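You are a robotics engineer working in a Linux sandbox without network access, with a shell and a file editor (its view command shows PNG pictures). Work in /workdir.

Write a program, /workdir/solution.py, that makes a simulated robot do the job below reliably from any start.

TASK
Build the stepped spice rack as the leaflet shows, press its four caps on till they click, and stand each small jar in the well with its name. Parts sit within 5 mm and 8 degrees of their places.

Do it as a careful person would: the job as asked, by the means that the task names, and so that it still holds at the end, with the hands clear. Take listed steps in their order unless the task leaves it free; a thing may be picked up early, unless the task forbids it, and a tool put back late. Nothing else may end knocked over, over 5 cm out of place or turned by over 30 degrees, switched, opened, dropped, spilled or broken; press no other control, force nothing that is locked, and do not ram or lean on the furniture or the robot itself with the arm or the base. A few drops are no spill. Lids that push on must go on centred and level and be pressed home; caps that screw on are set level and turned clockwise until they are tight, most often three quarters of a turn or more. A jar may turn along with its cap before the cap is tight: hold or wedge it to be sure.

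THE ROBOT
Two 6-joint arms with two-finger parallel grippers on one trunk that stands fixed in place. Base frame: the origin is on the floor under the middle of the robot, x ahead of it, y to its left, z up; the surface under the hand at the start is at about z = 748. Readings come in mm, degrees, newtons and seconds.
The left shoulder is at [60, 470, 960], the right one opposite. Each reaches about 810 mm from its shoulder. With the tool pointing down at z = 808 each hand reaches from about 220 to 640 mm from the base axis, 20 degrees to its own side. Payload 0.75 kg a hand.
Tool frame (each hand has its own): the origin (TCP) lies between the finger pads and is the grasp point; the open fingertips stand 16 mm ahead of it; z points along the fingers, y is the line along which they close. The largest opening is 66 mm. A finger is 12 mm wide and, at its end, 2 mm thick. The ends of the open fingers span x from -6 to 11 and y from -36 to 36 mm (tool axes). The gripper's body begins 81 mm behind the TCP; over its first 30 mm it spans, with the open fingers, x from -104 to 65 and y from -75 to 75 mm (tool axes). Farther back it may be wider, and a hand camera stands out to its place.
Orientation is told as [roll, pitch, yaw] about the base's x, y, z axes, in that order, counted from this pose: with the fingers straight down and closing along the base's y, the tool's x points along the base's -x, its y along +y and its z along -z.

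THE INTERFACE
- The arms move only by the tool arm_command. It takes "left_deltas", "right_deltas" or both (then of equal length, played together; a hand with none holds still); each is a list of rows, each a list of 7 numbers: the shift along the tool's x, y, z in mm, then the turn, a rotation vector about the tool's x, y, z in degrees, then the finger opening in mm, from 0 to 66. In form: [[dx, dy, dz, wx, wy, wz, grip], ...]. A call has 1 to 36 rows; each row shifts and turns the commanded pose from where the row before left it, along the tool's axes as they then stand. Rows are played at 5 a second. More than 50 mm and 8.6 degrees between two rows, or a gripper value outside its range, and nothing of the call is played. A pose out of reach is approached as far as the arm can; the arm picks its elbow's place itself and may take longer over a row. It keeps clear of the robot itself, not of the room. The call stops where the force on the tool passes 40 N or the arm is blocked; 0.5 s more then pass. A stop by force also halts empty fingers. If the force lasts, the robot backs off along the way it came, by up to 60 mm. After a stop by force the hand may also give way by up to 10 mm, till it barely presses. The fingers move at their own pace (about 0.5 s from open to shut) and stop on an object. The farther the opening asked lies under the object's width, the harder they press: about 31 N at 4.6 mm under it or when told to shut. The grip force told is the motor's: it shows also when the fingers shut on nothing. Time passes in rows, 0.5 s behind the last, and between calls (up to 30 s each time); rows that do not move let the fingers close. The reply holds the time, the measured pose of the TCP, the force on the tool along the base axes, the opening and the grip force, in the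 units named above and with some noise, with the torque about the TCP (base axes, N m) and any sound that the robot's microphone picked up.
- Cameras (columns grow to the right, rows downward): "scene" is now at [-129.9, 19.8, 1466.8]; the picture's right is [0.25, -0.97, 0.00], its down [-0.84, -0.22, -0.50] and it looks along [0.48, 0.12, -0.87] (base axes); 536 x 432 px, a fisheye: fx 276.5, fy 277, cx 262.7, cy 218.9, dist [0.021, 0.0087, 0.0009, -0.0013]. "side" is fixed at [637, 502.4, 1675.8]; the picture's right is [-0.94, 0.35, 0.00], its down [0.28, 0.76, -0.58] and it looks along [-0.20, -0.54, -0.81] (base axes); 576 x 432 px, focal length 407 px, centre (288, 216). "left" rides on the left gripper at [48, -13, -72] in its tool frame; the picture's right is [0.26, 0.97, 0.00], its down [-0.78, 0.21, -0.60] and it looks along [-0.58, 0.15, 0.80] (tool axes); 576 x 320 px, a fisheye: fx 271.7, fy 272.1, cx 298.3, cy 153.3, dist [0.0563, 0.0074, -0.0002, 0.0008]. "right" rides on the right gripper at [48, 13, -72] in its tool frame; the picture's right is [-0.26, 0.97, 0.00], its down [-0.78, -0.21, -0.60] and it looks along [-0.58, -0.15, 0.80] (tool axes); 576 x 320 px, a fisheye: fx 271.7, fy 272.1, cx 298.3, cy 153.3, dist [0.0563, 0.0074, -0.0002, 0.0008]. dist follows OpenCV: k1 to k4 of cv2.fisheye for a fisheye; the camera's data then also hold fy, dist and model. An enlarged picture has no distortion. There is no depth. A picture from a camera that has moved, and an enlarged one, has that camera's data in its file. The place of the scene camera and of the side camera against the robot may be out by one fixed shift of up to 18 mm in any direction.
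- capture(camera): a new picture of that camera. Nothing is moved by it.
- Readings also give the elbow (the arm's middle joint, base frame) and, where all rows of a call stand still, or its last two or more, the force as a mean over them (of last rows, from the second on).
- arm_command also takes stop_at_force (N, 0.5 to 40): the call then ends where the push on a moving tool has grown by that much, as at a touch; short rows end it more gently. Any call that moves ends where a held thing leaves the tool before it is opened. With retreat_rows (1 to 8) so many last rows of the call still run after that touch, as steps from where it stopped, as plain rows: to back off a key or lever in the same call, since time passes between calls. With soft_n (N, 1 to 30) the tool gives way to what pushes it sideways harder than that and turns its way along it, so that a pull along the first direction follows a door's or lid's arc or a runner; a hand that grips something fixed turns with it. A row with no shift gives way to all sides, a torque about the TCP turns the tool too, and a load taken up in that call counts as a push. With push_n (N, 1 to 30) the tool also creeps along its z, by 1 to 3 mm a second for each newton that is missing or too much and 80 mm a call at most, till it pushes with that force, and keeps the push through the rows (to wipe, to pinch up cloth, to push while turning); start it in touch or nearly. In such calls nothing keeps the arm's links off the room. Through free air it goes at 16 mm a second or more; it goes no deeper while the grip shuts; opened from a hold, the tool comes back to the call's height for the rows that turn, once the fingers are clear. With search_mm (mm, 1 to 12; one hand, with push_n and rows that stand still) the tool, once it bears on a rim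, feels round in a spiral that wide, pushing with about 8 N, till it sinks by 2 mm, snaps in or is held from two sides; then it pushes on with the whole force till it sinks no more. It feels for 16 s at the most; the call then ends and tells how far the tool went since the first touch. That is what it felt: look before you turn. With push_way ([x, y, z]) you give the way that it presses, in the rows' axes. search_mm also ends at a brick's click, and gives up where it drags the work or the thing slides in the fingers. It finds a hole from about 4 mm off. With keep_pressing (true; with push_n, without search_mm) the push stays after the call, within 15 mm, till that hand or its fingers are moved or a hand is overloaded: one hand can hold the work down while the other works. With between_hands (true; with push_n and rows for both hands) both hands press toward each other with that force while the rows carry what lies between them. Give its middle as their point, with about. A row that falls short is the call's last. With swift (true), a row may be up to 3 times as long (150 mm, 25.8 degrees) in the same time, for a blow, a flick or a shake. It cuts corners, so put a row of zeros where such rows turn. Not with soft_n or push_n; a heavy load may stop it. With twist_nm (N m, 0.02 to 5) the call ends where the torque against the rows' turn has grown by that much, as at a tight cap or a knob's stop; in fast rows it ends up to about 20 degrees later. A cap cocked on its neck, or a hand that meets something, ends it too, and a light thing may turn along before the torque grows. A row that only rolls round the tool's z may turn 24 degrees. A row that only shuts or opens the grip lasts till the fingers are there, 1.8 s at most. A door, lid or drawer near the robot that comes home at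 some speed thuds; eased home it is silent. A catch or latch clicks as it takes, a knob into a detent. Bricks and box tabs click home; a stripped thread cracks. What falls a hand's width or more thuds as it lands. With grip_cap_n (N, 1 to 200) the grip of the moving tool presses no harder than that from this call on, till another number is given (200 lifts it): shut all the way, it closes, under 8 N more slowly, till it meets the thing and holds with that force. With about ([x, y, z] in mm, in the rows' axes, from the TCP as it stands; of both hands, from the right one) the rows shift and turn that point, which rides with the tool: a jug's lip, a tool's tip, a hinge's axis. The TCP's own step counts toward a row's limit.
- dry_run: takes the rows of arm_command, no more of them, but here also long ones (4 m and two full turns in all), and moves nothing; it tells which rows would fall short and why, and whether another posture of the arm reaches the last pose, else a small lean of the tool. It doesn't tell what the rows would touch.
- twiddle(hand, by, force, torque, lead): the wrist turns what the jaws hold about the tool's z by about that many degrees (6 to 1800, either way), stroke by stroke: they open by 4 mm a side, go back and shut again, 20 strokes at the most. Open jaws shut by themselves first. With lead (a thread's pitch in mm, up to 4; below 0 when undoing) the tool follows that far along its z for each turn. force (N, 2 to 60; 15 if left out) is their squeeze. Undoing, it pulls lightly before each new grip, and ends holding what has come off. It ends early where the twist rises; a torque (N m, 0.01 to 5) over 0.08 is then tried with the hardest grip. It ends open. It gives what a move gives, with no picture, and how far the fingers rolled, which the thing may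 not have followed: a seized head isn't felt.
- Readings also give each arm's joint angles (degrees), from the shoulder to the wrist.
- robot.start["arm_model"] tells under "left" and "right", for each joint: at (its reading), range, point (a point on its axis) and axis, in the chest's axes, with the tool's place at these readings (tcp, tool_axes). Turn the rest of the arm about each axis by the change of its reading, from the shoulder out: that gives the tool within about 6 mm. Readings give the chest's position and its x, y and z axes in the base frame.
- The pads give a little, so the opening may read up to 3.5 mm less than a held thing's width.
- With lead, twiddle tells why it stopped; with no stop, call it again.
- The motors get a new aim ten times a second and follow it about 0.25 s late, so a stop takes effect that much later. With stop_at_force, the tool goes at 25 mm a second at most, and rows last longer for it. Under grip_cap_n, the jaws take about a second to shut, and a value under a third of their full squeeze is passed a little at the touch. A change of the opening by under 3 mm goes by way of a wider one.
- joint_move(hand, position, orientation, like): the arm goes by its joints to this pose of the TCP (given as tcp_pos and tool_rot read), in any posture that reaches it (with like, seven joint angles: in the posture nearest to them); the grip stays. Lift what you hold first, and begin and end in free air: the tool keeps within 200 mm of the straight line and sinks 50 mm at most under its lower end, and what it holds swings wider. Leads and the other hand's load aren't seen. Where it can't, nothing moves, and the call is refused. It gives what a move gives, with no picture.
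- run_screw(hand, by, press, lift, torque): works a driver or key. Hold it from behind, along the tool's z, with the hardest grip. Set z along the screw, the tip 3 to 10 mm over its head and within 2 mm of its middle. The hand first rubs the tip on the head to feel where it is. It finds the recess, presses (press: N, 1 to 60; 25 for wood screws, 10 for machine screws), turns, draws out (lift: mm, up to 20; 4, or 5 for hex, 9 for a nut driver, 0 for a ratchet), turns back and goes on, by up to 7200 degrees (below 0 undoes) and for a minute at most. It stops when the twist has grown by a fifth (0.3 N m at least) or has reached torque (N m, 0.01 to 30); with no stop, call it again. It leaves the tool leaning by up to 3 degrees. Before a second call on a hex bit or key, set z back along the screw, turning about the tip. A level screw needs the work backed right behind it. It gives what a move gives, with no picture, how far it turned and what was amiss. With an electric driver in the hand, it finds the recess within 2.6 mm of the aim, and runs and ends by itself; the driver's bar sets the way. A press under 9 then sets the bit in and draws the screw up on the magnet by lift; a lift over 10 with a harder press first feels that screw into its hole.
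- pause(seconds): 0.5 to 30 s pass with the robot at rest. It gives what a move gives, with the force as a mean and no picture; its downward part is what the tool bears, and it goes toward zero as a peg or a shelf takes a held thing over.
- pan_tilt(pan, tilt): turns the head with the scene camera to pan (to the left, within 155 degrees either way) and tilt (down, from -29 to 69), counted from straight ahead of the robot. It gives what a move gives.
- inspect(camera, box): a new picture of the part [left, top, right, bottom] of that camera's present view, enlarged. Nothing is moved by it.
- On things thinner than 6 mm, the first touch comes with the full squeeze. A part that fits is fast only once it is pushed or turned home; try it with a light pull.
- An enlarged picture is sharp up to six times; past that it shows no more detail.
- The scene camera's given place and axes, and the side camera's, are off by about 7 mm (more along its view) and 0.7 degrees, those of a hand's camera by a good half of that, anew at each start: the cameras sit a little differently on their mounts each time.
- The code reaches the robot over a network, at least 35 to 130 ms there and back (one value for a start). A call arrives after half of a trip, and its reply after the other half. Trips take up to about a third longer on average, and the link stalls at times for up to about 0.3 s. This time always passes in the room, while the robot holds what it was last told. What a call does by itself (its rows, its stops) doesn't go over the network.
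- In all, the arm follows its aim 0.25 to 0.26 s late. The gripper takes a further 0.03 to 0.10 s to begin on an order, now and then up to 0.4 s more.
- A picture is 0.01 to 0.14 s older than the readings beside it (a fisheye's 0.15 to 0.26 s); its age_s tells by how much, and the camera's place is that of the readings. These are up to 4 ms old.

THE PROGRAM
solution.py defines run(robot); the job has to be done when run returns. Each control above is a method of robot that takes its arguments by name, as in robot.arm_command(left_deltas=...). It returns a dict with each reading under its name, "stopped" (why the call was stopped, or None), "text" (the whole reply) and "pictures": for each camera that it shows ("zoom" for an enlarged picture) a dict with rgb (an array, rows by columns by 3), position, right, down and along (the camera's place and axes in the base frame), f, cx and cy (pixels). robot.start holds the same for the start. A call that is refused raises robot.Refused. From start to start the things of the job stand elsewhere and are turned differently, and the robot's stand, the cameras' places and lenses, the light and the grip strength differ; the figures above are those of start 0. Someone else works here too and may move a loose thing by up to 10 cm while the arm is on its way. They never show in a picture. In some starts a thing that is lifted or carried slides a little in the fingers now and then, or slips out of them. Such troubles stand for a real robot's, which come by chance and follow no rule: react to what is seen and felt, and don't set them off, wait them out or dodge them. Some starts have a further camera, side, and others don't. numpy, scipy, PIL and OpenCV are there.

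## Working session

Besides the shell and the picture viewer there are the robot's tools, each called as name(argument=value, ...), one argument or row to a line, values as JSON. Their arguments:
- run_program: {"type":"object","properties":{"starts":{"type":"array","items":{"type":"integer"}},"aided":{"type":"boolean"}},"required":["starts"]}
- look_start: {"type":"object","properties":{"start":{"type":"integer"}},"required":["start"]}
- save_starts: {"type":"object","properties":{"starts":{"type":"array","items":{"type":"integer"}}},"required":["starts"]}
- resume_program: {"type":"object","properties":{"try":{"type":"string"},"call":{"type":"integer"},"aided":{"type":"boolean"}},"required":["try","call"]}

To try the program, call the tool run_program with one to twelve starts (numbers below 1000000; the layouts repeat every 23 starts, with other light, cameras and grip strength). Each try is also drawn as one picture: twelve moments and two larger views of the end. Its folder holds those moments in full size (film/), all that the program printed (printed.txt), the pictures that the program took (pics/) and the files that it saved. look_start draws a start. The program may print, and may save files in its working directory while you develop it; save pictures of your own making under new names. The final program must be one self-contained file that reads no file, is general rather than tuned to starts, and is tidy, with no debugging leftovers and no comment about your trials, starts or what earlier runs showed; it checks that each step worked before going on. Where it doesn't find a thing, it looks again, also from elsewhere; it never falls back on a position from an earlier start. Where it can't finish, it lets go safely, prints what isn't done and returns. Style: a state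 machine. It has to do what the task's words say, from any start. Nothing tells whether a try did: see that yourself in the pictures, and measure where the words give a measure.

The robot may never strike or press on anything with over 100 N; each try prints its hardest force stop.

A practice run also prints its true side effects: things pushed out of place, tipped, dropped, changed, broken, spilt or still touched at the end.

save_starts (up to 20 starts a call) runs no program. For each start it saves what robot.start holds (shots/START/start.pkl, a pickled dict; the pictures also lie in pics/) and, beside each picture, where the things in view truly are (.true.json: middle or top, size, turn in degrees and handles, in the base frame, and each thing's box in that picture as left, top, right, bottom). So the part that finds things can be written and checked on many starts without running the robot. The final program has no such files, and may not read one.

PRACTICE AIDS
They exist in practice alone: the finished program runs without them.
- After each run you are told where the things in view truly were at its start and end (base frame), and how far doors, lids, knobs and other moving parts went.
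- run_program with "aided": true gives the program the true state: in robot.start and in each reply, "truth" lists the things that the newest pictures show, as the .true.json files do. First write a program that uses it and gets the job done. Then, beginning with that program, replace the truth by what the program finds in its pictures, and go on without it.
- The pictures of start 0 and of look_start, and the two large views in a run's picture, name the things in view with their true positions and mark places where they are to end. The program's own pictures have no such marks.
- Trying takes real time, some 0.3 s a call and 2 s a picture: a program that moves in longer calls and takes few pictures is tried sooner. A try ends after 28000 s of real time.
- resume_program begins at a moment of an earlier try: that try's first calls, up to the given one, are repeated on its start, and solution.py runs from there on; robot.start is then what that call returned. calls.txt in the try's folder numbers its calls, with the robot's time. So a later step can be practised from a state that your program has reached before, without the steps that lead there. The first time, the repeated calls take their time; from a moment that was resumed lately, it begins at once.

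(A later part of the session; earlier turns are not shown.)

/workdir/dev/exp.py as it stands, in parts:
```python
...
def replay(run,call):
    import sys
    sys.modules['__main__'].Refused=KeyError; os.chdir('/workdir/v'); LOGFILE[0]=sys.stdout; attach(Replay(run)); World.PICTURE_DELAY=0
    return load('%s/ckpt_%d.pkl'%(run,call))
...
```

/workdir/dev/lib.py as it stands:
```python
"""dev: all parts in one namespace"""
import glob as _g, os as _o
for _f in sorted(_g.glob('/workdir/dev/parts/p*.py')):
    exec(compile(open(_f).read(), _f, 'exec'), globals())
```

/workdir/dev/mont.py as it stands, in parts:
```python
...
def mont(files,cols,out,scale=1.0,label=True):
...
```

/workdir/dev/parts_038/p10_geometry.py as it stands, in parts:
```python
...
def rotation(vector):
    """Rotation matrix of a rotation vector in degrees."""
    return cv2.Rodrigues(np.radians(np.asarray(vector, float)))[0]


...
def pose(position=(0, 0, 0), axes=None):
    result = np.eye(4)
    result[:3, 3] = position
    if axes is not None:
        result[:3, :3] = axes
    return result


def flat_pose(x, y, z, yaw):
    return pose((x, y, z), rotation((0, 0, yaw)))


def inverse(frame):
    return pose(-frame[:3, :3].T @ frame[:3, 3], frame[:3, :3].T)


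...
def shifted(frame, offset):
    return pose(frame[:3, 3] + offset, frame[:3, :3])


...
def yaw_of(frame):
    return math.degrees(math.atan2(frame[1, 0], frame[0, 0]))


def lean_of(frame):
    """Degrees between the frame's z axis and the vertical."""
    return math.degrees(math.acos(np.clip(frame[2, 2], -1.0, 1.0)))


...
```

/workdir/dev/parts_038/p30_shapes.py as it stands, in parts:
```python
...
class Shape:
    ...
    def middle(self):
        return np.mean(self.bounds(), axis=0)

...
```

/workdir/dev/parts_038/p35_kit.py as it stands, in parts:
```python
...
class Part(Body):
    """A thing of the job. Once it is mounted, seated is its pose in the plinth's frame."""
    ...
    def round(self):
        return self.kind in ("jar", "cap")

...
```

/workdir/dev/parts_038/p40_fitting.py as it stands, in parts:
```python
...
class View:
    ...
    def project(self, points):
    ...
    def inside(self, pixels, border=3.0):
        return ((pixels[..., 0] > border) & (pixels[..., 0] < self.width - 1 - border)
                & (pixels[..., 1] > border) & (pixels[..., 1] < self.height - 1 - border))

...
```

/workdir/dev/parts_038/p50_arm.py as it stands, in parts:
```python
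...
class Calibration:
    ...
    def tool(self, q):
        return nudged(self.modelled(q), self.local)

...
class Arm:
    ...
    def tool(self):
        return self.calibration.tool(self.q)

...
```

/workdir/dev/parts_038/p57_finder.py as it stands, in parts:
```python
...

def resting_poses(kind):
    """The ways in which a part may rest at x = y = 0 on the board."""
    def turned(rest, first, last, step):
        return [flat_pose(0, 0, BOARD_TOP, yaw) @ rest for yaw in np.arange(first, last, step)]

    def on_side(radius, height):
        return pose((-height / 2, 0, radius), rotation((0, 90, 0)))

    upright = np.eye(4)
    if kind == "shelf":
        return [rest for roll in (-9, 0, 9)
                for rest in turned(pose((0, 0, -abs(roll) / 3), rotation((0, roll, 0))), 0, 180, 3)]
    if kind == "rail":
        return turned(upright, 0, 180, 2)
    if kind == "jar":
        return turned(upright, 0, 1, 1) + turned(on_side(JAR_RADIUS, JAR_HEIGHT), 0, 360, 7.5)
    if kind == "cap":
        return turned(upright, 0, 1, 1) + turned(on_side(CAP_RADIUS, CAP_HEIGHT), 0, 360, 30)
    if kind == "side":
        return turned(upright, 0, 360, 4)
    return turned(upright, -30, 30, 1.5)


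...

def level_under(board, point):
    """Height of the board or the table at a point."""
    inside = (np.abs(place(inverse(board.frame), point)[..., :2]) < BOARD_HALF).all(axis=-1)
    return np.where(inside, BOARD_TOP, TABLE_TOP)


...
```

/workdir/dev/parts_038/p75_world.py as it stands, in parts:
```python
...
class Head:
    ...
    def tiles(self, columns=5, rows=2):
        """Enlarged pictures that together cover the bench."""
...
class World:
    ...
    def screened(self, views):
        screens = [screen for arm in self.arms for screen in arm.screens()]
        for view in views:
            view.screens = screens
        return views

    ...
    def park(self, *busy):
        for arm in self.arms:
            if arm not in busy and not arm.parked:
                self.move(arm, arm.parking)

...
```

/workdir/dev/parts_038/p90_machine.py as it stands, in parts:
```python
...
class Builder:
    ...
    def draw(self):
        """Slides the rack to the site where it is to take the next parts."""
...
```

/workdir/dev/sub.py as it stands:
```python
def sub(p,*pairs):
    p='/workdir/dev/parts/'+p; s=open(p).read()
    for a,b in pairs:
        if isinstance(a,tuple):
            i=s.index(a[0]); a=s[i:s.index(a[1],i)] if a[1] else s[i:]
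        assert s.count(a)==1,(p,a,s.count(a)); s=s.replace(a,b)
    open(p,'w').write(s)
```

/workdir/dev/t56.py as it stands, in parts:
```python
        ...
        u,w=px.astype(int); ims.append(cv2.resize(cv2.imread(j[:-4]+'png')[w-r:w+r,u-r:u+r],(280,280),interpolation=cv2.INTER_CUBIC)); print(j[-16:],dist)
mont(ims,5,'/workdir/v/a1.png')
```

```bash
cd /workdir; cat dev/parts/p40_fitting.py dev/parts/p55_plan.py
```

```text
# ----------------------------------------------------------------------------------------------
# Pictures, and the fitting of known outlines to the edges in them
# ----------------------------------------------------------------------------------------------

class View:
    """One picture with its lens; frame is the camera's pose (x right, y down, z ahead)."""

    def __init__(self, picture, frame=None):
        self.rgb = np.ascontiguousarray(picture["rgb"][:, :, :3])
        self.height, self.width = self.rgb.shape[:2]
        self.focal = np.array([picture["f"], picture.get("fy", picture["f"])], float)
        self.centre = np.array([picture["cx"], picture["cy"]], float)
        self.fisheye = picture["dist"] if picture.get("model") == "fisheye" else None
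        if self.fisheye is None:
            self.centre -= 0.5
        axes = np.array([picture["right"], picture["down"], picture["along"]], float).T
        left, _, right = np.linalg.svd(axes)
        self.told = pose(picture["position"], left @ right)
        self.frame = self.told if frame is None else frame
        self.tone = cv2.GaussianBlur(self.rgb.astype(np.float32) + 24.0, (0, 0), 0.7)
        self.screens = []

    @property
    def position(self):
        return self.frame[:3, 3]

    def project(self, points):
        local = (np.asarray(points, float) - self.position) @ self.frame[:3, :3]
        if self.fisheye is None:
            flat = local[..., :2] / np.maximum(local[..., 2:], 1e-3)
        else:
            radius = np.maximum(np.linalg.norm(local[..., :2], axis=-1, keepdims=True), 1e-9)
            angle = np.arctan2(radius, local[..., 2:])
            bent = angle * np.polyval([*self.fisheye[::-1], 1.0], angle**2)
            flat = local[..., :2] * bent / radius
        return flat * self.focal + self.centre

    def inside(self, pixels, border=3.0):
        return ((pixels[..., 0] > border) & (pixels[..., 0] < self.width - 1 - border)
                & (pixels[..., 1] > border) & (pixels[..., 1] < self.height - 1 - border))

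    def sees(self, points, bodies, margin=-0.25):
        """Which points are in the picture and hidden by no body."""
        seen = self.inside(self.project(points))
        for body, grown in [(b, margin) for b in bodies] + self.screens:
            if seen.any():
                into = inverse(body.frame)
                seen[seen] = ~body.shape.blocks(place(into, self.position),
                                                place(into, points[seen]), grown)
        return seen

    def sample(self, image, pixels):
        grid = np.asarray(pixels, np.float32)
        flat = grid.reshape(-1, grid.shape[-2], 2) if grid.ndim > 2 else grid[None]
        values = cv2.remap(image, flat, None, cv2.INTER_LINEAR, borderMode=cv2.BORDER_REPLICATE)
        return values.reshape(grid.shape[:-1] + image.shape[2:])


def spread(shift=0.0, turn=0.0):
    """Six standard deviations as a matrix that maps unit normal numbers to a twist."""
    return np.diag(np.r_[np.broadcast_to(shift, 3), np.broadcast_to(turn, 3)].astype(float))


def own_spread(frame, shift=0.0, turn=0.0):
    """As spread, along the frame's own axes."""
    return np.kron(np.eye(2), frame[:3, :3]) @ spread(shift, turn)


class Unknown:
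    """One rigid displacement to be found, shared by some bodies or views."""

    def __init__(self, members, scatter, centre=None):
        self.members = members if isinstance(members, list) else [members]
        self.scatter = scatter[:, np.abs(scatter).max(axis=0) > 0.0]
        self.centre = self.members[0].position.copy() if centre is None else np.array(centre)
        self.twist = np.zeros(6)
        self.covariance = self.scatter @ self.scatter.T


class Fit:
    """Moves bodies and cameras until the bodies' outlines lie on edges in the pictures."""

    PITCH = 14.0
    NEAREST = 45.0
    EDGE_CONTRAST = 0.03
    EDGE_NOISE = 0.6

    def __init__(self, views, bodies, unknowns, screens=()):
        self.views, self.bodies, self.unknowns = views, bodies, unknowns
        self.screens = list(bodies) + list(screens)
        self.origin = {m: m.frame for u in unknowns for m in u.members}
        stops = np.cumsum([0] + [u.scatter.shape[1] for u in unknowns])
        self.slots = [slice(a, b) for a, b in zip(stops, stops[1:])]
        self.state = np.zeros(stops[-1])
        self.covariance = np.eye(stops[-1])
        self.owner, self.matched = np.zeros(0, int), np.zeros(0, bool)
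        self.random = np.random.default_rng(0)

    def apply(self, state):
        self.state = state
        for member, frame in self.origin.items():
            member.frame = frame
        for unknown, slot in zip(self.unknowns, self.slots):
            unknown.twist = unknown.scatter @ state[slot]
            for member in unknown.members:
                member.frame = nudged(member.frame, unknown.twist, unknown.centre)

    def probes(self, view):
        """Visible outline pieces: pixel, half length, normal, slope by state, and body."""
        points, halves, owner = [], [], []
        for index, body in enumerate(self.bodies):
            eye = place(inverse(body.frame), view.position)
            local, half = body.shape.outline(eye, view.focal[0], self.PITCH)
            points.append(place(body.frame, local))
            halves.append(half @ body.frame[:3, :3].T)
            owner.append(np.full(len(local), index))
        points, halves, owner = np.vstack(points), np.vstack(halves), np.concatenate(owner)
        keep = view.inside(view.project(points))
        keep &= np.linalg.norm(points - view.position, axis=1) > self.NEAREST
        points, halves, owner = points[keep], halves[keep], owner[keep]
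        ends = np.vstack([points - halves, points + halves])
        ends += 1.2 * unit(view.position - ends)
        keep = view.sees(ends, self.screens).reshape(2, -1).all(axis=0)
        points, halves, owner = points[keep], halves[keep], owner[keep]
        pixels = view.project(points)
        along = view.project(points + halves) - pixels
        normal = unit(along[:, ::-1] * (1.0, -1.0))
        gain = np.stack([((view.project(points + step) - pixels) * normal).sum(axis=1) * 100.0
                         for step in np.eye(3) * 0.01], axis=1)
        slope = np.zeros((len(points), len(self.state)))
        for unknown, slot in zip(self.unknowns, self.slots):
            share = np.array([b in unknown.members for b in self.bodies], float)[owner]
            share -= view in unknown.members
            lever = np.radians(np.cross(points - unknown.centre - unknown.twist[:3], gain))
            slope[:, slot] = share[:, None] * (np.c_[gain, lever] @ unknown.scatter)
        keep = np.linalg.norm(along, axis=1) > 0.7
        return pixels[keep], along[keep], normal[keep], slope[keep], owner[keep]

    def measure(self, reach=None):
        """Edge strength across every visible piece of outline, up to reach pixels away."""
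        found = [(view, *self.probes(view)) for view in self.views]
        slope = np.vstack([f[4] for f in found])
        self.owner = np.concatenate([f[5] for f in found])
        self.matched = np.zeros(len(slope), bool)
        if len(slope) < 6:
            return None, None
        if reach is None:
            reach = int(np.clip(2.8 * np.percentile(np.linalg.norm(slope, axis=1), 85), 6, 110))
        across = np.arange(-reach - 1.0, reach + 2.0)[None, None, :, None]
        lengthwise = np.linspace(-1.0, 1.0, 7)[None, :, None, None]
        strengths = []
        for view, pixels, along, normal, _, _ in found:
            if len(pixels):
                grid = (pixels[:, None, None] + lengthwise * along[:, None, None]
                        + across * normal[:, None, None])
                profile = view.sample(view.tone, grid).mean(axis=1)
                window = np.ones((1, 7))
                level = np.sqrt(cv2.dilate(profile, window) * cv2.erode(profile, window))[:, 1:-1]
                step = np.sqrt((((profile[:, 2:] - profile[:, :-2]) / level / 2) ** 2).mean(axis=2))
                strengths.append(step * view.inside(grid[:, 3, 1:-1], 1.0))
        return slope, np.vstack(strengths)

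    def peaks(self, strength):
        """Merit of each local maximum of edge strength (else zero) and its exact offset."""
        before, here, after = strength[:, :-2], strength[:, 1:-1], strength[:, 2:]
        sharp = here - 0.7 * cv2.blur(strength, (9, 1))[:, 1:-1]
        merit = np.where((here >= before) & (here > after) & (sharp > 0.002),
                         sharp / (np.abs(sharp) + self.EDGE_CONTRAST / 3), 0.0)
        shift = 0.5 * (before - after) / np.minimum(before - 2 * here + after, -1e-9)
        middle = (merit.shape[1] - 1) // 2
        return merit, np.arange(-middle, middle + 1) + np.clip(shift, -0.5, 0.5)

    def search(self, starts):
        """Wide search: many trial displacements, each drawn onto ever nearer edges."""
        slope, strength = self.measure()
        if slope is None:
            return
        merit, offset = self.peaks(strength)
        rows, middle = np.arange(len(slope)), (merit.shape[1] - 1) // 2
        gap = np.arange(-middle, middle + 1)[:, None] - np.arange(-middle, middle + 1)
        trials = np.vstack([np.zeros((1, len(self.state))),
                            self.random.normal(0.0, 1.1, (starts, len(self.state))) - self.state])
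        first = min(max(middle / 6.0, 1.5), 9.0)
        for width, survivors in zip(np.geomspace(first, 1.0, 5), (120, 60, 30, 12, 1)):
            bell = np.exp(-0.5 * (gap / width) ** 2)
            mass = merit**2 @ bell
            pull = (merit**2 * offset) @ bell / np.maximum(mass, 1e-9)
            value = mass / (0.35 + mass)
            for refine in range(4):
                moved = trials @ slope.T
                at = np.clip(np.rint(moved).astype(int) + middle, 0, 2 * middle)
                weight = value[rows, at] * (np.abs(moved) <= middle)
                score = weight.sum(axis=1) - 0.5 * ((trials + self.state) ** 2).sum(axis=1)
                keep = np.argsort(-score)[:survivors if refine == 3 else 200]
                trials, moved, at, weight = trials[keep], moved[keep], at[keep], weight[keep]
                if refine < 3:
                    weight = weight / width**2
                    normal = np.einsum("tp,pi,pj->tij", weight, slope, slope, optimize=True)
                    push = (weight * (pull[rows, at] - moved)) @ slope - trials - self.state
                    normal += np.eye(len(self.state))
                    trials = trials + 1.5 * np.linalg.solve(normal, push[..., None])[..., 0]
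        self.apply(self.state + trials[0])

    def polish(self, widths):
        """Weighted least squares on the nearest edges."""
        slope, strength = self.measure(6)
        if slope is None:
            return
        merit, offset = self.peaks(strength)
        rows, change = np.arange(len(slope)), np.zeros(len(self.state))
        for width in widths:
            miss = offset - (slope @ change)[:, None]
            worth = merit * np.exp(-0.5 * (miss / width) ** 2)
            best = worth.argmax(axis=1)
            miss, weight = miss[rows, best], worth[rows, best] / self.EDGE_NOISE**2
            normal = (slope.T * weight) @ slope + np.eye(len(change))
            change += np.linalg.solve(normal, slope.T @ (weight * miss) - self.state - change)
        self.matched = (np.abs(miss) < 1.2) & (merit[rows, best] > 0.3)
        self.slope, self.covariance = slope, np.linalg.inv(normal)
        self.apply(self.state + change)

    def run(self, starts=1500, rounds=1):
        """Fits from the given poses, and again from random ones while the fit is poor."""
        best = None
        for number in range(rounds):
            if number:
                self.apply(self.random.normal(0.0, 0.8, len(self.state)))
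            if starts:
                self.search(starts)
            self.polish((2.5, 2.0, 1.5, 1.2))
            if best is None or self.evidence() > best[0]:
                best = self.evidence(), self.state
            if self.support()[0] > 0.72:
                break
        self.apply(best[1])
        self.polish((1.2, 1.0, 0.9))
        for unknown, slot in zip(self.unknowns, self.slots):
            unknown.covariance = unknown.scatter @ self.covariance[slot, slot] @ unknown.scatter.T
        return self

    def drop(self, unknown):
        """Takes one displacement back."""
        state = self.state.copy()
        state[self.slots[self.unknowns.index(unknown)]] = 0.0
        self.apply(state)

    def support(self, *members):
        """The share of the visible outline that lies on edges, and how many pieces do."""
        chosen = self.matched[np.array([body in members or not members
                                        for body in self.bodies])[self.owner]]
        return (float(chosen.mean()) if len(chosen) else 0.0), int(chosen.sum())

    def weakest(self, unknown):
        """The support among those pieces that tell most about the least supported displacement."""
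        if not self.matched.any():
            return 0.0
        slope = self.slope[:, self.slots[self.unknowns.index(unknown)]]
        told, borne = slope.T @ slope, slope[self.matched].T @ slope[self.matched]
        prior = np.eye(len(told))
        return float(np.linalg.eigvals(np.linalg.solve(told + prior, borne + prior)).real.min())

    def bears_out(self, unknown):
        share, count = self.support(*unknown.members)
        return share > 0.5 and count >= 6 and self.weakest(unknown) > 0.2

    def merit(self, unknown):
        """Ranks rival poses of some bodies."""
        share, count = self.support(*unknown.members)
        return share * count / (count + 1.0) + 0.5 * self.weakest(unknown)

    def better_pose(self, unknown, frames):
        """The pose, fitted from one of these, that suits a body clearly better than its own."""
        body = unknown.members[0]
        own, others = body.frame, [other for other in self.screens if other is not body]
        best = self.merit(unknown) + 0.1, None
        log("      own %.2f" % best[0], "%.2f %d w%.2f" % (*self.support(body), self.weakest(unknown)))
        for frame in frames:
            body.frame = frame
            rival = Unknown(body, unknown.scatter, unknown.centre)
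            fit = Fit(self.views, [body], [rival], others).run(200)
            log("      rival %.2f" % fit.merit(rival), "%.2f %d w%.2f" % (*fit.support(), fit.weakest(rival)), twist_between(own, body.frame).round(1).tolist()) if fit.merit(rival) > best[0] - 0.2 else 0  # DEV
            if fit.merit(rival) > best[0]:
                best = fit.merit(rival), body.frame
        body.frame = own
        return best[1]

    def evidence(self):
        """Ranks rival fits of the same pictures."""
        return self.matched.sum() - 0.5 * len(self.matched) - 0.2 * self.state @ self.state


# ----------------------------------------------------------------------------------------------
# Searching pictures for a shape that may be anywhere
# ----------------------------------------------------------------------------------------------

class Plan:
    """The edges in pictures taken from one place, redrawn as a map at the board's level."""

    STEP, TURNS, CELL = 1.5, 8, 60
    HIDDEN = 0.3

    def __init__(self, views, low, high):
        self.views, self.eye, self.low = views, views[0].position, np.array(low, float)
        xs, ys = (np.arange(a, b, self.STEP) for a, b in zip(low, high))
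        grid = np.stack(np.broadcast_arrays(xs[:, None], ys, BOARD_TOP), axis=-1)
        slopes, best = np.zeros((2, len(xs), len(ys), 3), np.float32), np.full(grid.shape[:2], 3.0)
        for view in views:
            pixels = view.project(grid)
            inset = np.minimum(pixels, (view.width - 1, view.height - 1) - pixels).min(axis=2)
            tone, better = np.log(view.sample(view.tone, pixels)), inset > best
            for axis in (0, 1):
                slopes[axis][better] = cv2.Scharr(tone, -1, axis, 1 - axis, scale=1 / 32)[better]
            best = np.maximum(best, inset)
        power = [((slopes[0] * math.cos(a) + slopes[1] * math.sin(a)) ** 2).mean(axis=2)
                 for a in np.arange(self.TURNS) * math.pi / self.TURNS]
        self.edges = np.zeros((self.TURNS, len(xs), len(ys)), np.float32)
        for turn, edges in enumerate(self.edges):
            clear = np.sqrt(np.maximum(power[turn] - power[turn - self.TURNS // 2], 0.0))
            clear = np.maximum(clear - 0.7 * cv2.blur(clear, (9, 9)), 0.0)
            edges[:] = cv2.dilate(clear / (clear + 0.015), np.ones((3, 3)))
        self.veil = np.where(best > 3.0, -np.inf, np.inf).astype(np.float32)
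        for body, margin in views[0].screens:
            self.cover(body, margin)

    def spots(self, points):
        """Map cells on which the points fall, and by how much their height magnifies them."""
        scale = (self.eye[2] - BOARD_TOP) / np.maximum(self.eye[2] - points[:, 2:], 5.0)
        return (self.eye[:2] + (points[:, :2] - self.eye[:2]) * scale - self.low) / self.STEP, scale

    def cover(self, body, margin=1.5, wholly=False):
        """Notes below which height a known body hides things, or blanks its place out wholly."""
        for corners in body.shape.corners():
            points = place(body.frame, corners)
            hull = ConvexHull(points).equations
            (top, left), (bottom, right) = (np.clip(end(self.spots(points)[0], axis=0) + pad, 0,
                                                    self.veil.shape).astype(int)
                                            for end, pad in ((np.min, -3), (np.max, 4)))
            cells = np.mgrid[top:bottom, left:right].transpose(1, 2, 0) * self.STEP + self.low
            rays = np.concatenate([cells, np.full_like(cells[..., :1], BOARD_TOP)], -1) - self.eye
            rate = rays @ hull[:, :3].T + 1e-9
            share = (margin - hull[:, :3] @ self.eye - hull[:, 3]) / rate
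            enter = np.where(rate < 0.0, share, -np.inf).max(axis=2)
            hit = enter < np.where(rate > 0.0, share, np.inf).min(axis=2)
            veil = self.veil[top:bottom, left:right]
            height = np.inf if wholly else self.eye[2] + enter * rays[..., 2]
            veil[hit] = np.maximum(veil, height)[hit]

    def open_share(self, body):
        """How much of a body's outline is neither hidden nor blanked out."""
        points = self.outline(body.shape, body.frame, 60)[0]
        cells = np.rint(self.spots(points)[0]).astype(int)
        rows, columns = np.clip(cells, 0, np.array(self.veil.shape) - 1).T
        return float((self.veil[rows, columns] < points[:, 2] - 4.0).mean())

    def outline(self, shape, frame, pieces):
        """Middles and ends of the pieces of outline that face the camera."""
        eye = place(inverse(frame), self.eye)
        extent = length(np.subtract(*shape.bounds()))
        points, halves = shape.outline(eye, length(eye), 3.0 * extent / pieces)
        seen = ~shape.blocks(eye, points, -0.25)
        return place(frame, points[seen]), place(frame, (points + halves)[seen])

    def scores(self, shape, frame, offsets, pieces):
        """The mean edge strength under the outline, for each pair of offsets of the frame."""
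        points, ends = self.outline(shape, frame, pieces)
        spots, scale = self.spots(points)
        along = self.spots(ends)[0] - spots
        turn = np.rint(np.arctan2(along[:, 0], -along[:, 1]) * self.TURNS / math.pi).astype(int)
        rows, columns = (np.clip(np.rint(spots[:, [axis]] + scale * offsets[axis] / self.STEP), 0,
                                 self.veil.shape[axis] - 1).astype(int) for axis in (0, 1))
        cells = rows[:, :, None] * self.veil.shape[1] + columns[:, None, :]
        found = self.edges.take(cells + (turn % self.TURNS * self.veil.size)[:, None, None])
        found[self.veil.take(cells) > np.float32(points[:, 2, None, None] - 4.0)] = self.HIDDEN
        return found.mean(axis=0)

    def search(self, shape, rests, low, high, count, pitch=3.0, pieces=40):
        """The likeliest poses between low and high, of those that rests give at x = y = 0."""
        ticks = [np.arange(a, b, pitch) for a, b in zip(low, high)]
        found = []
        for xs, ys in itertools.product(*(np.array_split(t, math.ceil(len(t) / self.CELL))
                                          for t in ticks)):
            middle = np.array([xs.mean(), ys.mean(), 0.0])
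            offsets = xs - middle[0], ys - middle[1]
            scores = np.array([self.scores(shape, shifted(rest, middle), offsets, pieces)
                               for rest in rests])
            top = scores.max(axis=0)
            for i, j in zip(*np.nonzero(top >= cv2.dilate(top, np.ones((5, 5))))):
                found.append((top[i, j], rests[scores[:, i, j].argmax()], (xs[i], ys[j], 0.0)))
        found.sort(key=lambda entry: -entry[0])
        return [shifted(rest, offset) for _, rest, offset in found[:count]]
```

```bash
cd /workdir/dev; cat > t57.py <<'E'
from exp import *
B,name=replay('038_start104',665); W=B.world
orig=Arm.follow
def follow(self,path,push=0.0):
    if self.held and len(path)>6:
        P=W.one('plinth').frame
        for q in path:
            f=inverse(P)@self.calibration.tool(q)@inverse(self.grasp)
            print('   foot in rack',f[:3,3].round(),'lean %.0f'%lean_of(f))
    orig(self,path,push)
Arm.follow=follow
s=B.choose
for i in range(3): s=s()
E
python t57.py 2>&1 | cut -c1-150 | tail -40; cat mock.py | head -80
```

```text
   foot in rack [118. 182. 111.] lean 1
   foot in rack [118. 182. 152.] lean 1
   foot in rack [119. 179. 183.] lean 1
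   foot in rack [115. 173. 183.] lean 1
   foot in rack [111. 168. 183.] lean 1
   foot in rack [107. 163. 184.] lean 1
   foot in rack [103. 157. 184.] lean 1
   foot in rack [ 99. 151. 184.] lean 1
   foot in rack [ 95. 145. 185.] lean 1
   foot in rack [ 91. 139. 185.] lean 1
   foot in rack [ 87. 133. 185.] lean 1
   foot in rack [ 83. 127. 186.] lean 1
   foot in rack [ 79. 121. 186.] lean 1
   foot in rack [ 75. 114. 186.] lean 1
   foot in rack [ 71. 108. 186.] lean 1
   foot in rack [ 67. 102. 187.] lean 1
   foot in rack [ 63.  95. 187.] lean 1
   foot in rack [ 59.  89. 187.] lean 1
   foot in rack [ 55.  83. 188.] lean 1
   foot in rack [ 50.  76. 188.] lean 1
   foot in rack [ 46.  70. 188.] lean 1
   foot in rack [ 42.  64. 188.] lean 1
   foot in rack [ 38.  57. 189.] lean 1
   foot in rack [ 34.  51. 189.] lean 1
   foot in rack [ 30.  45. 189.] lean 1
   foot in rack [ 27.  39. 189.] lean 1
   foot in rack [ 23.  33. 190.] lean 1
   foot in rack [ 19.  27. 190.] lean 1
   foot in rack [ 16.  21. 190.] lean 1
   foot in rack [ 12.  15. 191.] lean 0
   foot in rack [  9.   9. 191.] lean 0
   foot in rack [  6.   3. 191.] lean 0
   foot in rack [  3.  -3. 191.] lean 0
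   foot in rack [ -0.  -8. 192.] lean 0
   foot in rack [ -3. -14. 192.] lean 0
   foot in rack [-18.  -9. 156.] lean 0
   foot in rack [-32.  -4. 117.] lean 0
   foot in rack [-41.  -1.  91.] lean 0
   foot in rack [-43.  -0.  77.] lean 0
   DRIFT [-4.9  -4.65 -6.22]
"""smoke test of the state machine with an ideal robot (no pictures)"""
from data import *
import sys,types,random
LOGFILE[0]=open('/tmp/mock%s.txt'%sys.argv[1],'w')
class R(FakeRobot):
    def __init__(s):
        super().__init__(); s.calls=0; s.leans=0
    def reply(s,arm,aim,text=''):
        q=arm.linkage.solve(aim); q=q-arm.lead(q,np.zeros(6)); T=arm.linkage.forward(q); s.calls+=1
        w=arm.opening
        if w==0 and B.transfer and B.transfer.grasp.width: w=B.transfer.grasp.width-2
        if STATE[0]=='press': text='heard: snap' if 'lean' in [f.name for f in __import__('traceback').extract_stack()] else ''
        h=arm.hand
        return {h+'_tool_rot':Rotation.from_matrix(T[:3,:3]@FINGERS_DOWN).as_euler('xyz',degrees=True),h+'_tcp_pos':T[:3,3],h+'_width':w,h+'_wrist_force':[0,0,0],'stopped':None,'text':text,'time_s':s.calls}
    def joint_move(s,hand,position,orientation,like):
        arm=B.world.arms[hand=='right']; return s.reply(arm,pose(position,Rotation.from_euler('xyz',orientation,degrees=True).as_matrix()@FINGERS_DOWN))
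    def arm_command(s,**kw):
        out={}
        [out.update(r) for r in list(map(lambda arm: s.reply(arm,arm.aim),[a for a in B.world.arms if a.hand+'_deltas' in kw]))]
        return out
Body.loose=False; STATE=[None]; Arm.FRICTION=Arm.FRICTION*1e-3; Arm.LOADED_FRICTION=Arm.LOADED_FRICTION*0; Arm.GIVE=Arm.GIVE*1e-3
def cp(self,state): state=getattr(state,'func',state); STATE[0]=state.__name__; log('['+state.__name__+']')
Builder.checkpoint=cp; Builder.felt_height=lambda s:0.0
def look(self,arm,doubts=(),head=None,rivals=None):
    if arm.held: arm.held.frame=arm.load
    if random.random()<P: return None
    return types.SimpleNamespace(doubted=[],views=[])
World.look=look; World.follow_rack=lambda s,v:False; World.refresh=lambda s,v,p:[]
def discover(self,*a):
    for p in ALL:
        if p not in self.parts: self.parts.append(p)
World.tour=lambda s,a,b:[]; World.discover=discover; World.sift=discover; World.screened=lambda s,v:v; World.calibrate=lambda s,a,b:[]
P=float(sys.argv[2]) if len(sys.argv)>2 else 0
r=R(); B=Builder(r); W=B.world; W.parts=layout(int(sys.argv[1]))
W.parts=[p for p in W.parts if p.kind!='cap' or p.upright]
while W.missing('cap'):
    c=Part('cap',np.eye(4)); F=[f for f in Planner(W.arms,c,W.obstacles()+[Body(Shape().box((-140,-200,0),(140,200,20)),W.one('plinth').frame)]).free_places([Body(Shape().drum(0,0,50,0,30),p.frame) for p in W.loose()]) if f[0,3]<600]
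    c.frame=F[len(F)*len(W.missing('cap'))//5]; W.parts.append(c)
ALL=list(W.parts); W.one('plinth').seated=np.eye(4)
W.head=types.SimpleNamespace(zoom=lambda *a:None,tiles=lambda:[])
for a in W.arms: a.swing(a.parking)
B.run(B.choose); print(r.calls)
if B.seat and B.candidates()+[p for p in ALL if p.name==B.seat.name and not p.mounted]:
    for p in [p for p in ALL if p.name==B.seat.name and not p.mounted]:
        pl=Planner(W.arms,p,W.obstacles(p)); a=pl.easiest([p.frame]); b=pl.easiest([B.goal])
        print('left:',p.name,p.position.round(),round(lean_of(p.frame)),'pick',a and round(a.cost,1),'put',b and round(b.cost,1),[(o.name,round(float(o.shape.distance(place(inverse(o.frame),[p.middle]))[0]))) for o in W.obstacles(p) if o.shape.distance(place(inverse(o.frame),[p.middle]))[0]<60 and o.kind!='board'])
```

```bash
cd /workdir; ls runs | tail -40 | tr '\n' ' '; for d in runs/03[3-8]_start*; do awk -v d=$d '/^STEP|^ASIDE/{s=$2" "$3" "$4} /STOP/{print d, s, $0}' $d/log.txt 2>/dev/null | cut -c1-170; done; ls runs/038_start122 runs/038_start122/pics | head -80 | tr '\n' ' '
```

```text
029_start13 029_start62 029_start65 029_start70 029_start76 029_start78 029_start79 029_start83 029_start84 029_start90 030_start65 031_start100 031_start101 032_start12 033_start102 033_start103 033_start105 033_start106 033_start107 033_start108 033_start109 033_start110 033_start111 033_start112 034_start102 035_start102 036_start102 037_start12 038_start104 038_start113 038_start114 038_start115 038_start116 038_start117 038_start118 038_start119 038_start120 038_start121 038_start122 038_start130 runs/033_start102 dark shelf cost    STOP arm_command stopped in row 9 (left hand): the held thing left the tool; the commanded pose is now the measured one
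runs/033_start103 pepper jar cost    STOP arm_command stopped in row 4 (right hand): the held thing left the tool; the commanded pose is now the measured one
runs/033_start105 left cap of    STOP arm_command stopped in row 18 (left hand): the held thing left the tool; the commanded pose is now the measured one
runs/033_start105 rose jar cost    STOP arm_command stopped in row 4 (right hand): the held thing left the tool; the commanded pose is now the measured one
runs/033_start108 paprika jar cost    STOP arm_command stopped in row 9 (right hand): the held thing left the tool; the commanded pose is now the measured one
runs/038_start114 light shelf cost    STOP arm_command stopped in row 2 (left hand): the held thing left the tool; the commanded pose is now the measured one
runs/038_start114 pepper jar cost    STOP arm_command stopped in row 4 (right hand): the held thing left the tool; the commanded pose is now the measured one
runs/038_start122 left side cost    STOP arm_command stopped in row 8 (left hand): the held thing left the tool; the commanded pose is now the measured one
runs/038_start130 turmeric jar cost    STOP arm_command stopped in row 4 (left hand): the held thing left the tool; the commanded pose is now the measured one
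runs/038_start122: calls.txt ckpt_103.pkl ckpt_143.pkl ckpt_183.pkl ckpt_223.pkl ckpt_263.pkl ckpt_303.pkl ckpt_343.pkl ckpt_383.pkl ckpt_423.pkl ckpt_43.pkl ckpt_53.pkl ckpt_56.pkl ckpt_67.pkl film film.png fit001.jpg fit002.jpg fit003.jpg fit004.jpg fit005.jpg fit006.jpg fit007.jpg fit008.jpg fit009.jpg fit010.jpg fit011.jpg fit012.jpg fit013.jpg fit014.jpg fit015.jpg fit016.jpg fit017.jpg fit018.jpg fit019.jpg fit020.jpg fit021.jpg fit022.jpg fit023.jpg fit024.jpg fit025.jpg fit026.jpg fit027.jpg fit028.jpg fit029.jpg fit030.jpg fit031.jpg fit032.jpg fit033.jpg fit034.jpg fit035.jpg fit036.jpg fit037.jpg fit038.jpg fit039.jpg fit040.jpg fit041.jpg fit042.jpg fit043.jpg fit044.jpg fit045.jpg fit046.jpg fit047.jpg fit048.jpg fit049.jpg fit050.jpg fit051.jpg fit052.jpg fit053.jpg fit054.jpg fit055.jpg fit056.jpg fit057.jpg fit058.jpg fit059.jpg fit060.jpg fit061.jpg fit062.jpg fit063.jpg 
```

```bash
cd /workdir; sed -n '/^STEP/,$p' runs/038_start122/log.txt | cut -c1-200 | head -30; cd dev; cat > t58.py <<'E'
from exp import *
from mont import mont
B,name=replay('038_start122',103); W=B.world
W.park(); tiles=W.screened(W.head.tiles())
ims=[draw(v,W.parts) for v in tiles if v.inside(v.project(np.array([[334,45,782.]])),5).all()]
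mont(ims,2,'/workdir/v/a1.png')
E
python t58.py; cat mont.py
```

```text
STEP left side cost 5.9 [('left', 565.0, 101.0)] grasp [ 8.  0. 58.] tilt 40
[fetch call 43 t 119 cpu 40 real 266]
   look 15 sup 0.86 392 | side 0.92 160 w0.81 (0 0 -0.1 0 0 0) | cam (-0.4 0.4 -0.7 0.8 0.4 0)
     near cap 0.00 of 0 [0. 0. 0.]
   look 16 sup 0.83 103 | side 0.85 51 w0.63 (0.2 -0.1 0.4 0 0 -0.4) | cam (0.7 -0.2 -0.2 0 0.1 -0.2)
  before closing [ 2.92  1.79  1.62 -0.21  0.06 -0.31]
  width 9.2
[carry call 52 t 142 cpu 41 real 283]
   STOP arm_command stopped in row 8 (left hand): the held thing left the tool; the commanded pose is now the measured one
  BUMPED stopped in row 8 (left hand): the held thing left the tool; the commanded pose is now the measured one
[recover call 53 t 144 cpu 41 real 286]
[search call 56 t 148 cpu 41 real 288]
  rack [(1.06, [-0.0, 0.0, -0.0]), (0.98, [0.6, -0.0, -0.0]), (0.98, [0.6, -0.0, -0.0])]
[choose call 67 t 153 cpu 48 real 327]
STEP left side cost 8.4 [('left', 565.0, 101.0)] grasp [-12.   0.  70.] tilt 50
[fetch call 67 t 153 cpu 48 real 327]
   look 17 sup 0.81 592 | side 0.86 154 w0.75 (0.1 0 -0.4 0.2 0.2 0) | cam (-0.2 -0.5 -0.5 0 -0.1 0.3)
     near turmeric 0.67 of 46 [-0.11 -0.13  0.  ]
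   look 18 sup 0.87 186 | side 0.93 62 w0.65 (0.1 -0.3 0.3 0 0 -0.1) | cam (0.3 0 0.4 -0.1 0.1 0)
  before closing [ 3.42  0.3  -0.07 -0.11  0.39 -0.38]
  width 9.1
[carry call 75 t 175 cpu 49 real 342]
[insert call 76 t 181 cpu 49 real 349]
      own 1.12 0.85 33 w0.40
      rival 0.96 0.79 30 w0.40 [0.1, 0.1, -0.3, 0.0, 0.2, -0.0]
      rival 1.11 0.79 23 w0.71 [1.6, -0.1, -20.2, -0.1, -1.0, 0.1]
      rival 1.15 0.88 36 w0.60 [3.4, -0.5, 3.2, -0.8, -3.7, -0.2]
      rival 1.15 0.82 32 w0.70 [-1.8, 0.3, -0.2, 0.3, 2.7, -0.1]
   look 19 sup 0.93 234 | side 0.85 35 w0.59 (1.0 0.4 0.1 -0.1 -0.1 -0.1) | plinth 0.94 62 w0.82 (-0.2 0 0 0 0 -0.1) | cam (-1.3 -0.6 0.1 0.1 0 0.1)
  hover miss 0 [[0.3, 0.0, -0.4], [0.3, 0.3, -0.8]]
import sys,cv2,numpy as np
def mont(files,cols,out,scale=1.0,label=True):
    ims=[cv2.imread(f) if isinstance(f,str) else f for f in files]
    ims=[cv2.resize(i,None,fx=scale,fy=scale,interpolation=cv2.INTER_CUBIC if scale>1 else cv2.INTER_AREA) for i in ims]
    h=max(i.shape[0] for i in ims);w=max(i.shape[1] for i in ims)
    rows=(len(ims)+cols-1)//cols
    M=np.zeros((rows*h,cols*w,3),np.uint8)
    for k,i in enumerate(ims):
        if label and isinstance(files[k],str):
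            t=files[k].split('/'); t=t[-1][:-4]+(' '+t[-3][-10:] if len(t)>2 else '')
            cv2.putText(i,t,(2,12),0,0.45,(0,0,0),3);cv2.putText(i,t,(2,12),0,0.45,(0,255,255),1)
        M[k//cols*h:k//cols*h+i.shape[0],k%cols*w:k%cols*w+i.shape[1]]=i
    cv2.imwrite(out,M)
if __name__=='__main__':
    mont(sys.argv[4:],int(sys.argv[2]),sys.argv[1],float(sys.argv[3]))
```

View /workdir/v/a1.png

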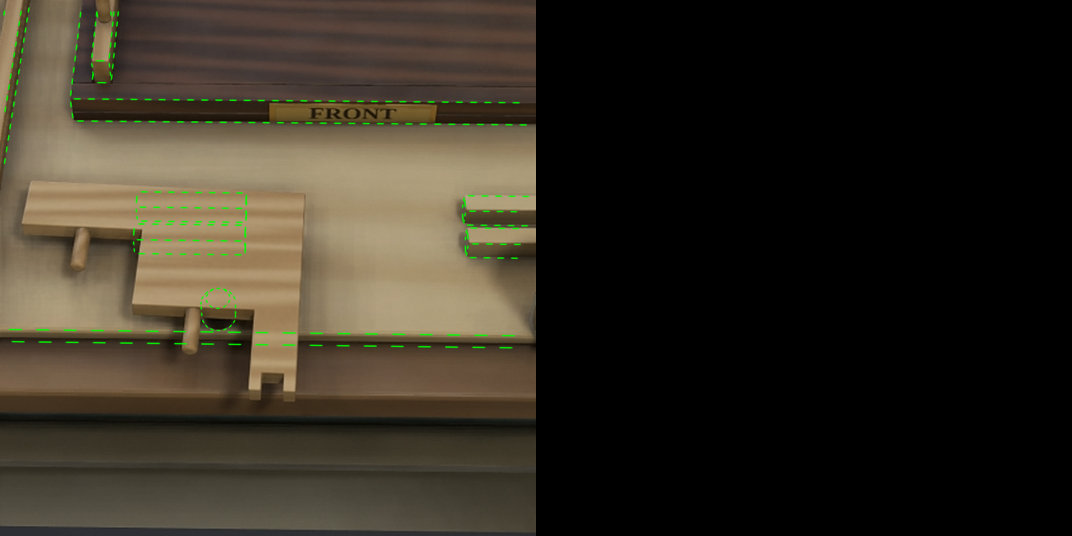

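```bash
cd /workdir/dev; cat sub.py; sed -n 1,159p parts/p30_shapes.py | grep -n "def \|middle" ; cat > e1.py <<'E'
from sub import sub
sub('p57_finder.py',
 (('def resting_poses(kind):','def level_under'), '''def tipped(kind, turn):
    """The pose of a part that is turned over by a rotation vector and lies on the origin."""
    frame = pose(axes=rotation(turn)) @ pose(-SHAPES[kind].middle)
    return shifted(frame, -Part(kind, frame).lowest * UP)


def turned(rest, first, last, step):
    return [flat_pose(0, 0, BOARD_TOP, yaw) @ rest for yaw in np.arange(first, last, step)]


def resting_poses(kind):
    """The ways in which a part commonly rests at x = y = 0 on the board."""
    upright = np.eye(4)
    if kind == "shelf":
        return [rest for roll in (-9, 0, 9)
                for rest in turned(pose((0, 0, -abs(roll) / 3), rotation((0, roll, 0))), 0, 180, 3)]
    if kind == "rail":
        return turned(upright, 0, 180, 2)
    if kind == "jar":
        return turned(upright, 0, 1, 1) + turned(tipped(kind, (0, 90, 0)), 0, 360, 7.5)
    if kind == "cap":
        return turned(upright, 0, 1, 1) + turned(tipped(kind, (0, 90, 0)), 0, 360, 30)
    if kind == "side":
        return turned(upright, 0, 360, 4)
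    return turned(upright, -30, 30, 1.5)


def fallen_poses(kind):
    """The further ways in which it may rest after a fall: on a face, or a cap on its chamfer."""
    falls = {"side": (((90, 0, 0), 4), ((-90, 0, 0), 4)), "rail": (((0, 90, 0), 2),),
             "cap": (((0, 122, 0), 30),)}
    return [rest for turn, step in falls.get(kind, ())
            for rest in turned(tipped(kind, turn), 0, 360, step)]


def other_rests(part, upended=False):
    """The poses in which a cap or the rail would rest at the same spot; they look much alike."""
    if part.kind == "cap":
        rests = resting_poses("cap") + fallen_poses("cap")
        rests += turned(tipped("cap", (0, 180, 0)), 0, 1, 1) * upended
    elif part.kind == "rail":
        yaw = yaw_of(part.frame[:, 1:]) - 90.0
        rests = [flat_pose(0, 0, BOARD_TOP, yaw) @ tipped("rail", (0, roll, 0))
                 for roll in (0, 90, -90)]
    else:
        rests = []
    return [shifted(rest, (*part.middle[:2], part.lowest - BOARD_TOP)) for rest in rests]


'''))
E
python e1.py; grep -n "def level_under" -B3 parts/p57_finder.py; python t56.py | cut -c1-150 | head -32
```

```text
def sub(p,*pairs):
    p='/workdir/dev/parts/'+p; s=open(p).read()
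    for a,b in pairs:
        if isinstance(a,tuple):
            i=s.index(a[0]); a=s[i:s.index(a[1],i)] if a[1] else s[i:]
        assert s.count(a)==1,(p,a,s.count(a)); s=s.replace(a,b)
    open(p,'w').write(s)
8:    def __init__(self):
12:    def box(self, low, high, outlined=True):
20:    def prism(self, profile, near, far):
27:    def line(self, *corners):
32:    def loop(self, corners):
35:    def drum(self, x, y, radius, bottom, top):
39:    def hull(self, points):
43:    def ring(self, x, y, z, radius, faces=None):
48:    def lathe(self, x, y, profile):
56:    def corners(self):
64:    def bounds(self):
70:    def middle(self):
73:    def outline(self, eye, focal, pitch):
110:    def blocks(self, eye, points, margin):
136:    def distance(self, points):
152:    def __init__(self, shape, frame, name=""):
156:    def position(self):
84-    return [shifted(rest, (*part.middle[:2], part.lowest - BOARD_TOP)) for rest in rests]
85-
86-
87:def level_under(board, point):
[ 278. -240.  756.] 0 [0. 0. 1.] 0.5 (0.5012787723785167, np.float64(0.0))
[ 277. -239.  757.] 90 [1.  0.1 0. ] 0.36 (0.4592391304347826, np.float64(0.38896343218481005))
[ 279. -241.  757.] 90 [0.8 0.5 0. ] 0.31 (0.41156462585034015, np.float64(0.5313470587476173))
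[ 278. -240.  757.] 90 [0.5 0.9 0. ] 0.0 None
[ 278. -240.  757.] 90 [-0.1  1.   0. ] 0.34 (0.43636363636363634, np.float64(0.406472739539701))
[ 278. -240.  757.] 90 [-0.5  0.8  0. ] 0.0 None
[ 278. -240.  757.] 90 [-0.8  0.6  0. ] 0.0 None
[ 279. -240.  757.] 90 [-1.  0.  0.] 0.34 (0.43636363636363634, np.float64(0.9915854411191514))
[ 278. -240.  757.] 90 [-0.8 -0.6  0. ] 0.0 None
[ 277. -240.  757.] 90 [-0.6 -0.8  0. ] 0.42 (0.5208333333333334, np.float64(0.136864629478717))
[ 276. -241.  757.] 90 [-0. -1.  0.] 0.34 (0.43636363636363634, np.float64(0.22539191770365158))
[ 278. -239.  757.] 90 [ 0.5 -0.9  0. ] 0.38 (0.4801136363636364, np.float64(0.5361764653738031))
[ 277. -239.  757.] 90 [ 0.9 -0.5  0. ] 0.4 (0.5012787723785167, np.float64(1.1714307523822867))
[ 277. -239.  758.] 122 [ 0.8 -0.1 -0.5] 0.28 (0.38461538461538464, np.float64(1.3468797192904738))
[ 277. -240.  758.] 122 [ 0.7  0.5 -0.5] 0.34 (0.43636363636363634, np.float64(0.45989038610274174))
[ 277. -240.  758.] 122 [ 0.4  0.7 -0.5] 0.0 None
[ 278. -240.  758.] 122 [ 0.1  0.8 -0.5] 0.28 (0.38461538461538464, np.float64(0.1716408288487977))
[ 278. -240.  758.] 122 [-0.4  0.7 -0.5] 0.0 None
[ 277. -239.  758.] 122 [-0.7  0.4 -0.5] 0.44 (0.5434782608695652, np.float64(0.12528905368522913))
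[ 277. -239.  758.] 122 [-0.8  0.  -0.5] 0.54 (0.6405228758169935, np.float64(0.15784103979276498))
[ 279. -239.  758.] 122 [-0.8 -0.4 -0.5] 0.27 (0.3663003663003663, np.float64(0.12528905368522913))
[ 277. -238.  758.] 121 [-0.6 -0.6 -0.5] 0.29 (0.39285714285714285, np.float64(0.07183890621805607))
[ 278. -239.  758.] 122 [ 0.  -0.8 -0.5] 0.0 None
[ 277. -238.  758.] 122 [ 0.4 -0.7 -0.5] 0.53 (0.625, np.float64(0.018400483626666273))
[ 278. -239.  758.] 122 [ 0.8 -0.3 -0.5] 0.29 (0.4548872180451128, np.float64(2.769972334733196))
[ 279. -239.  756.] 180 [ 0.  0. -1.] 0.0 None
cs/014_zoom.json 860.2705241756669
s/042_right.json 368.58756469089064
s/047_right.json 289.4510341386045
s/049_right.json 405.1986899238943
s/052_right.json 315.0347945321697
s/097_right.json 362.5229439862202
```

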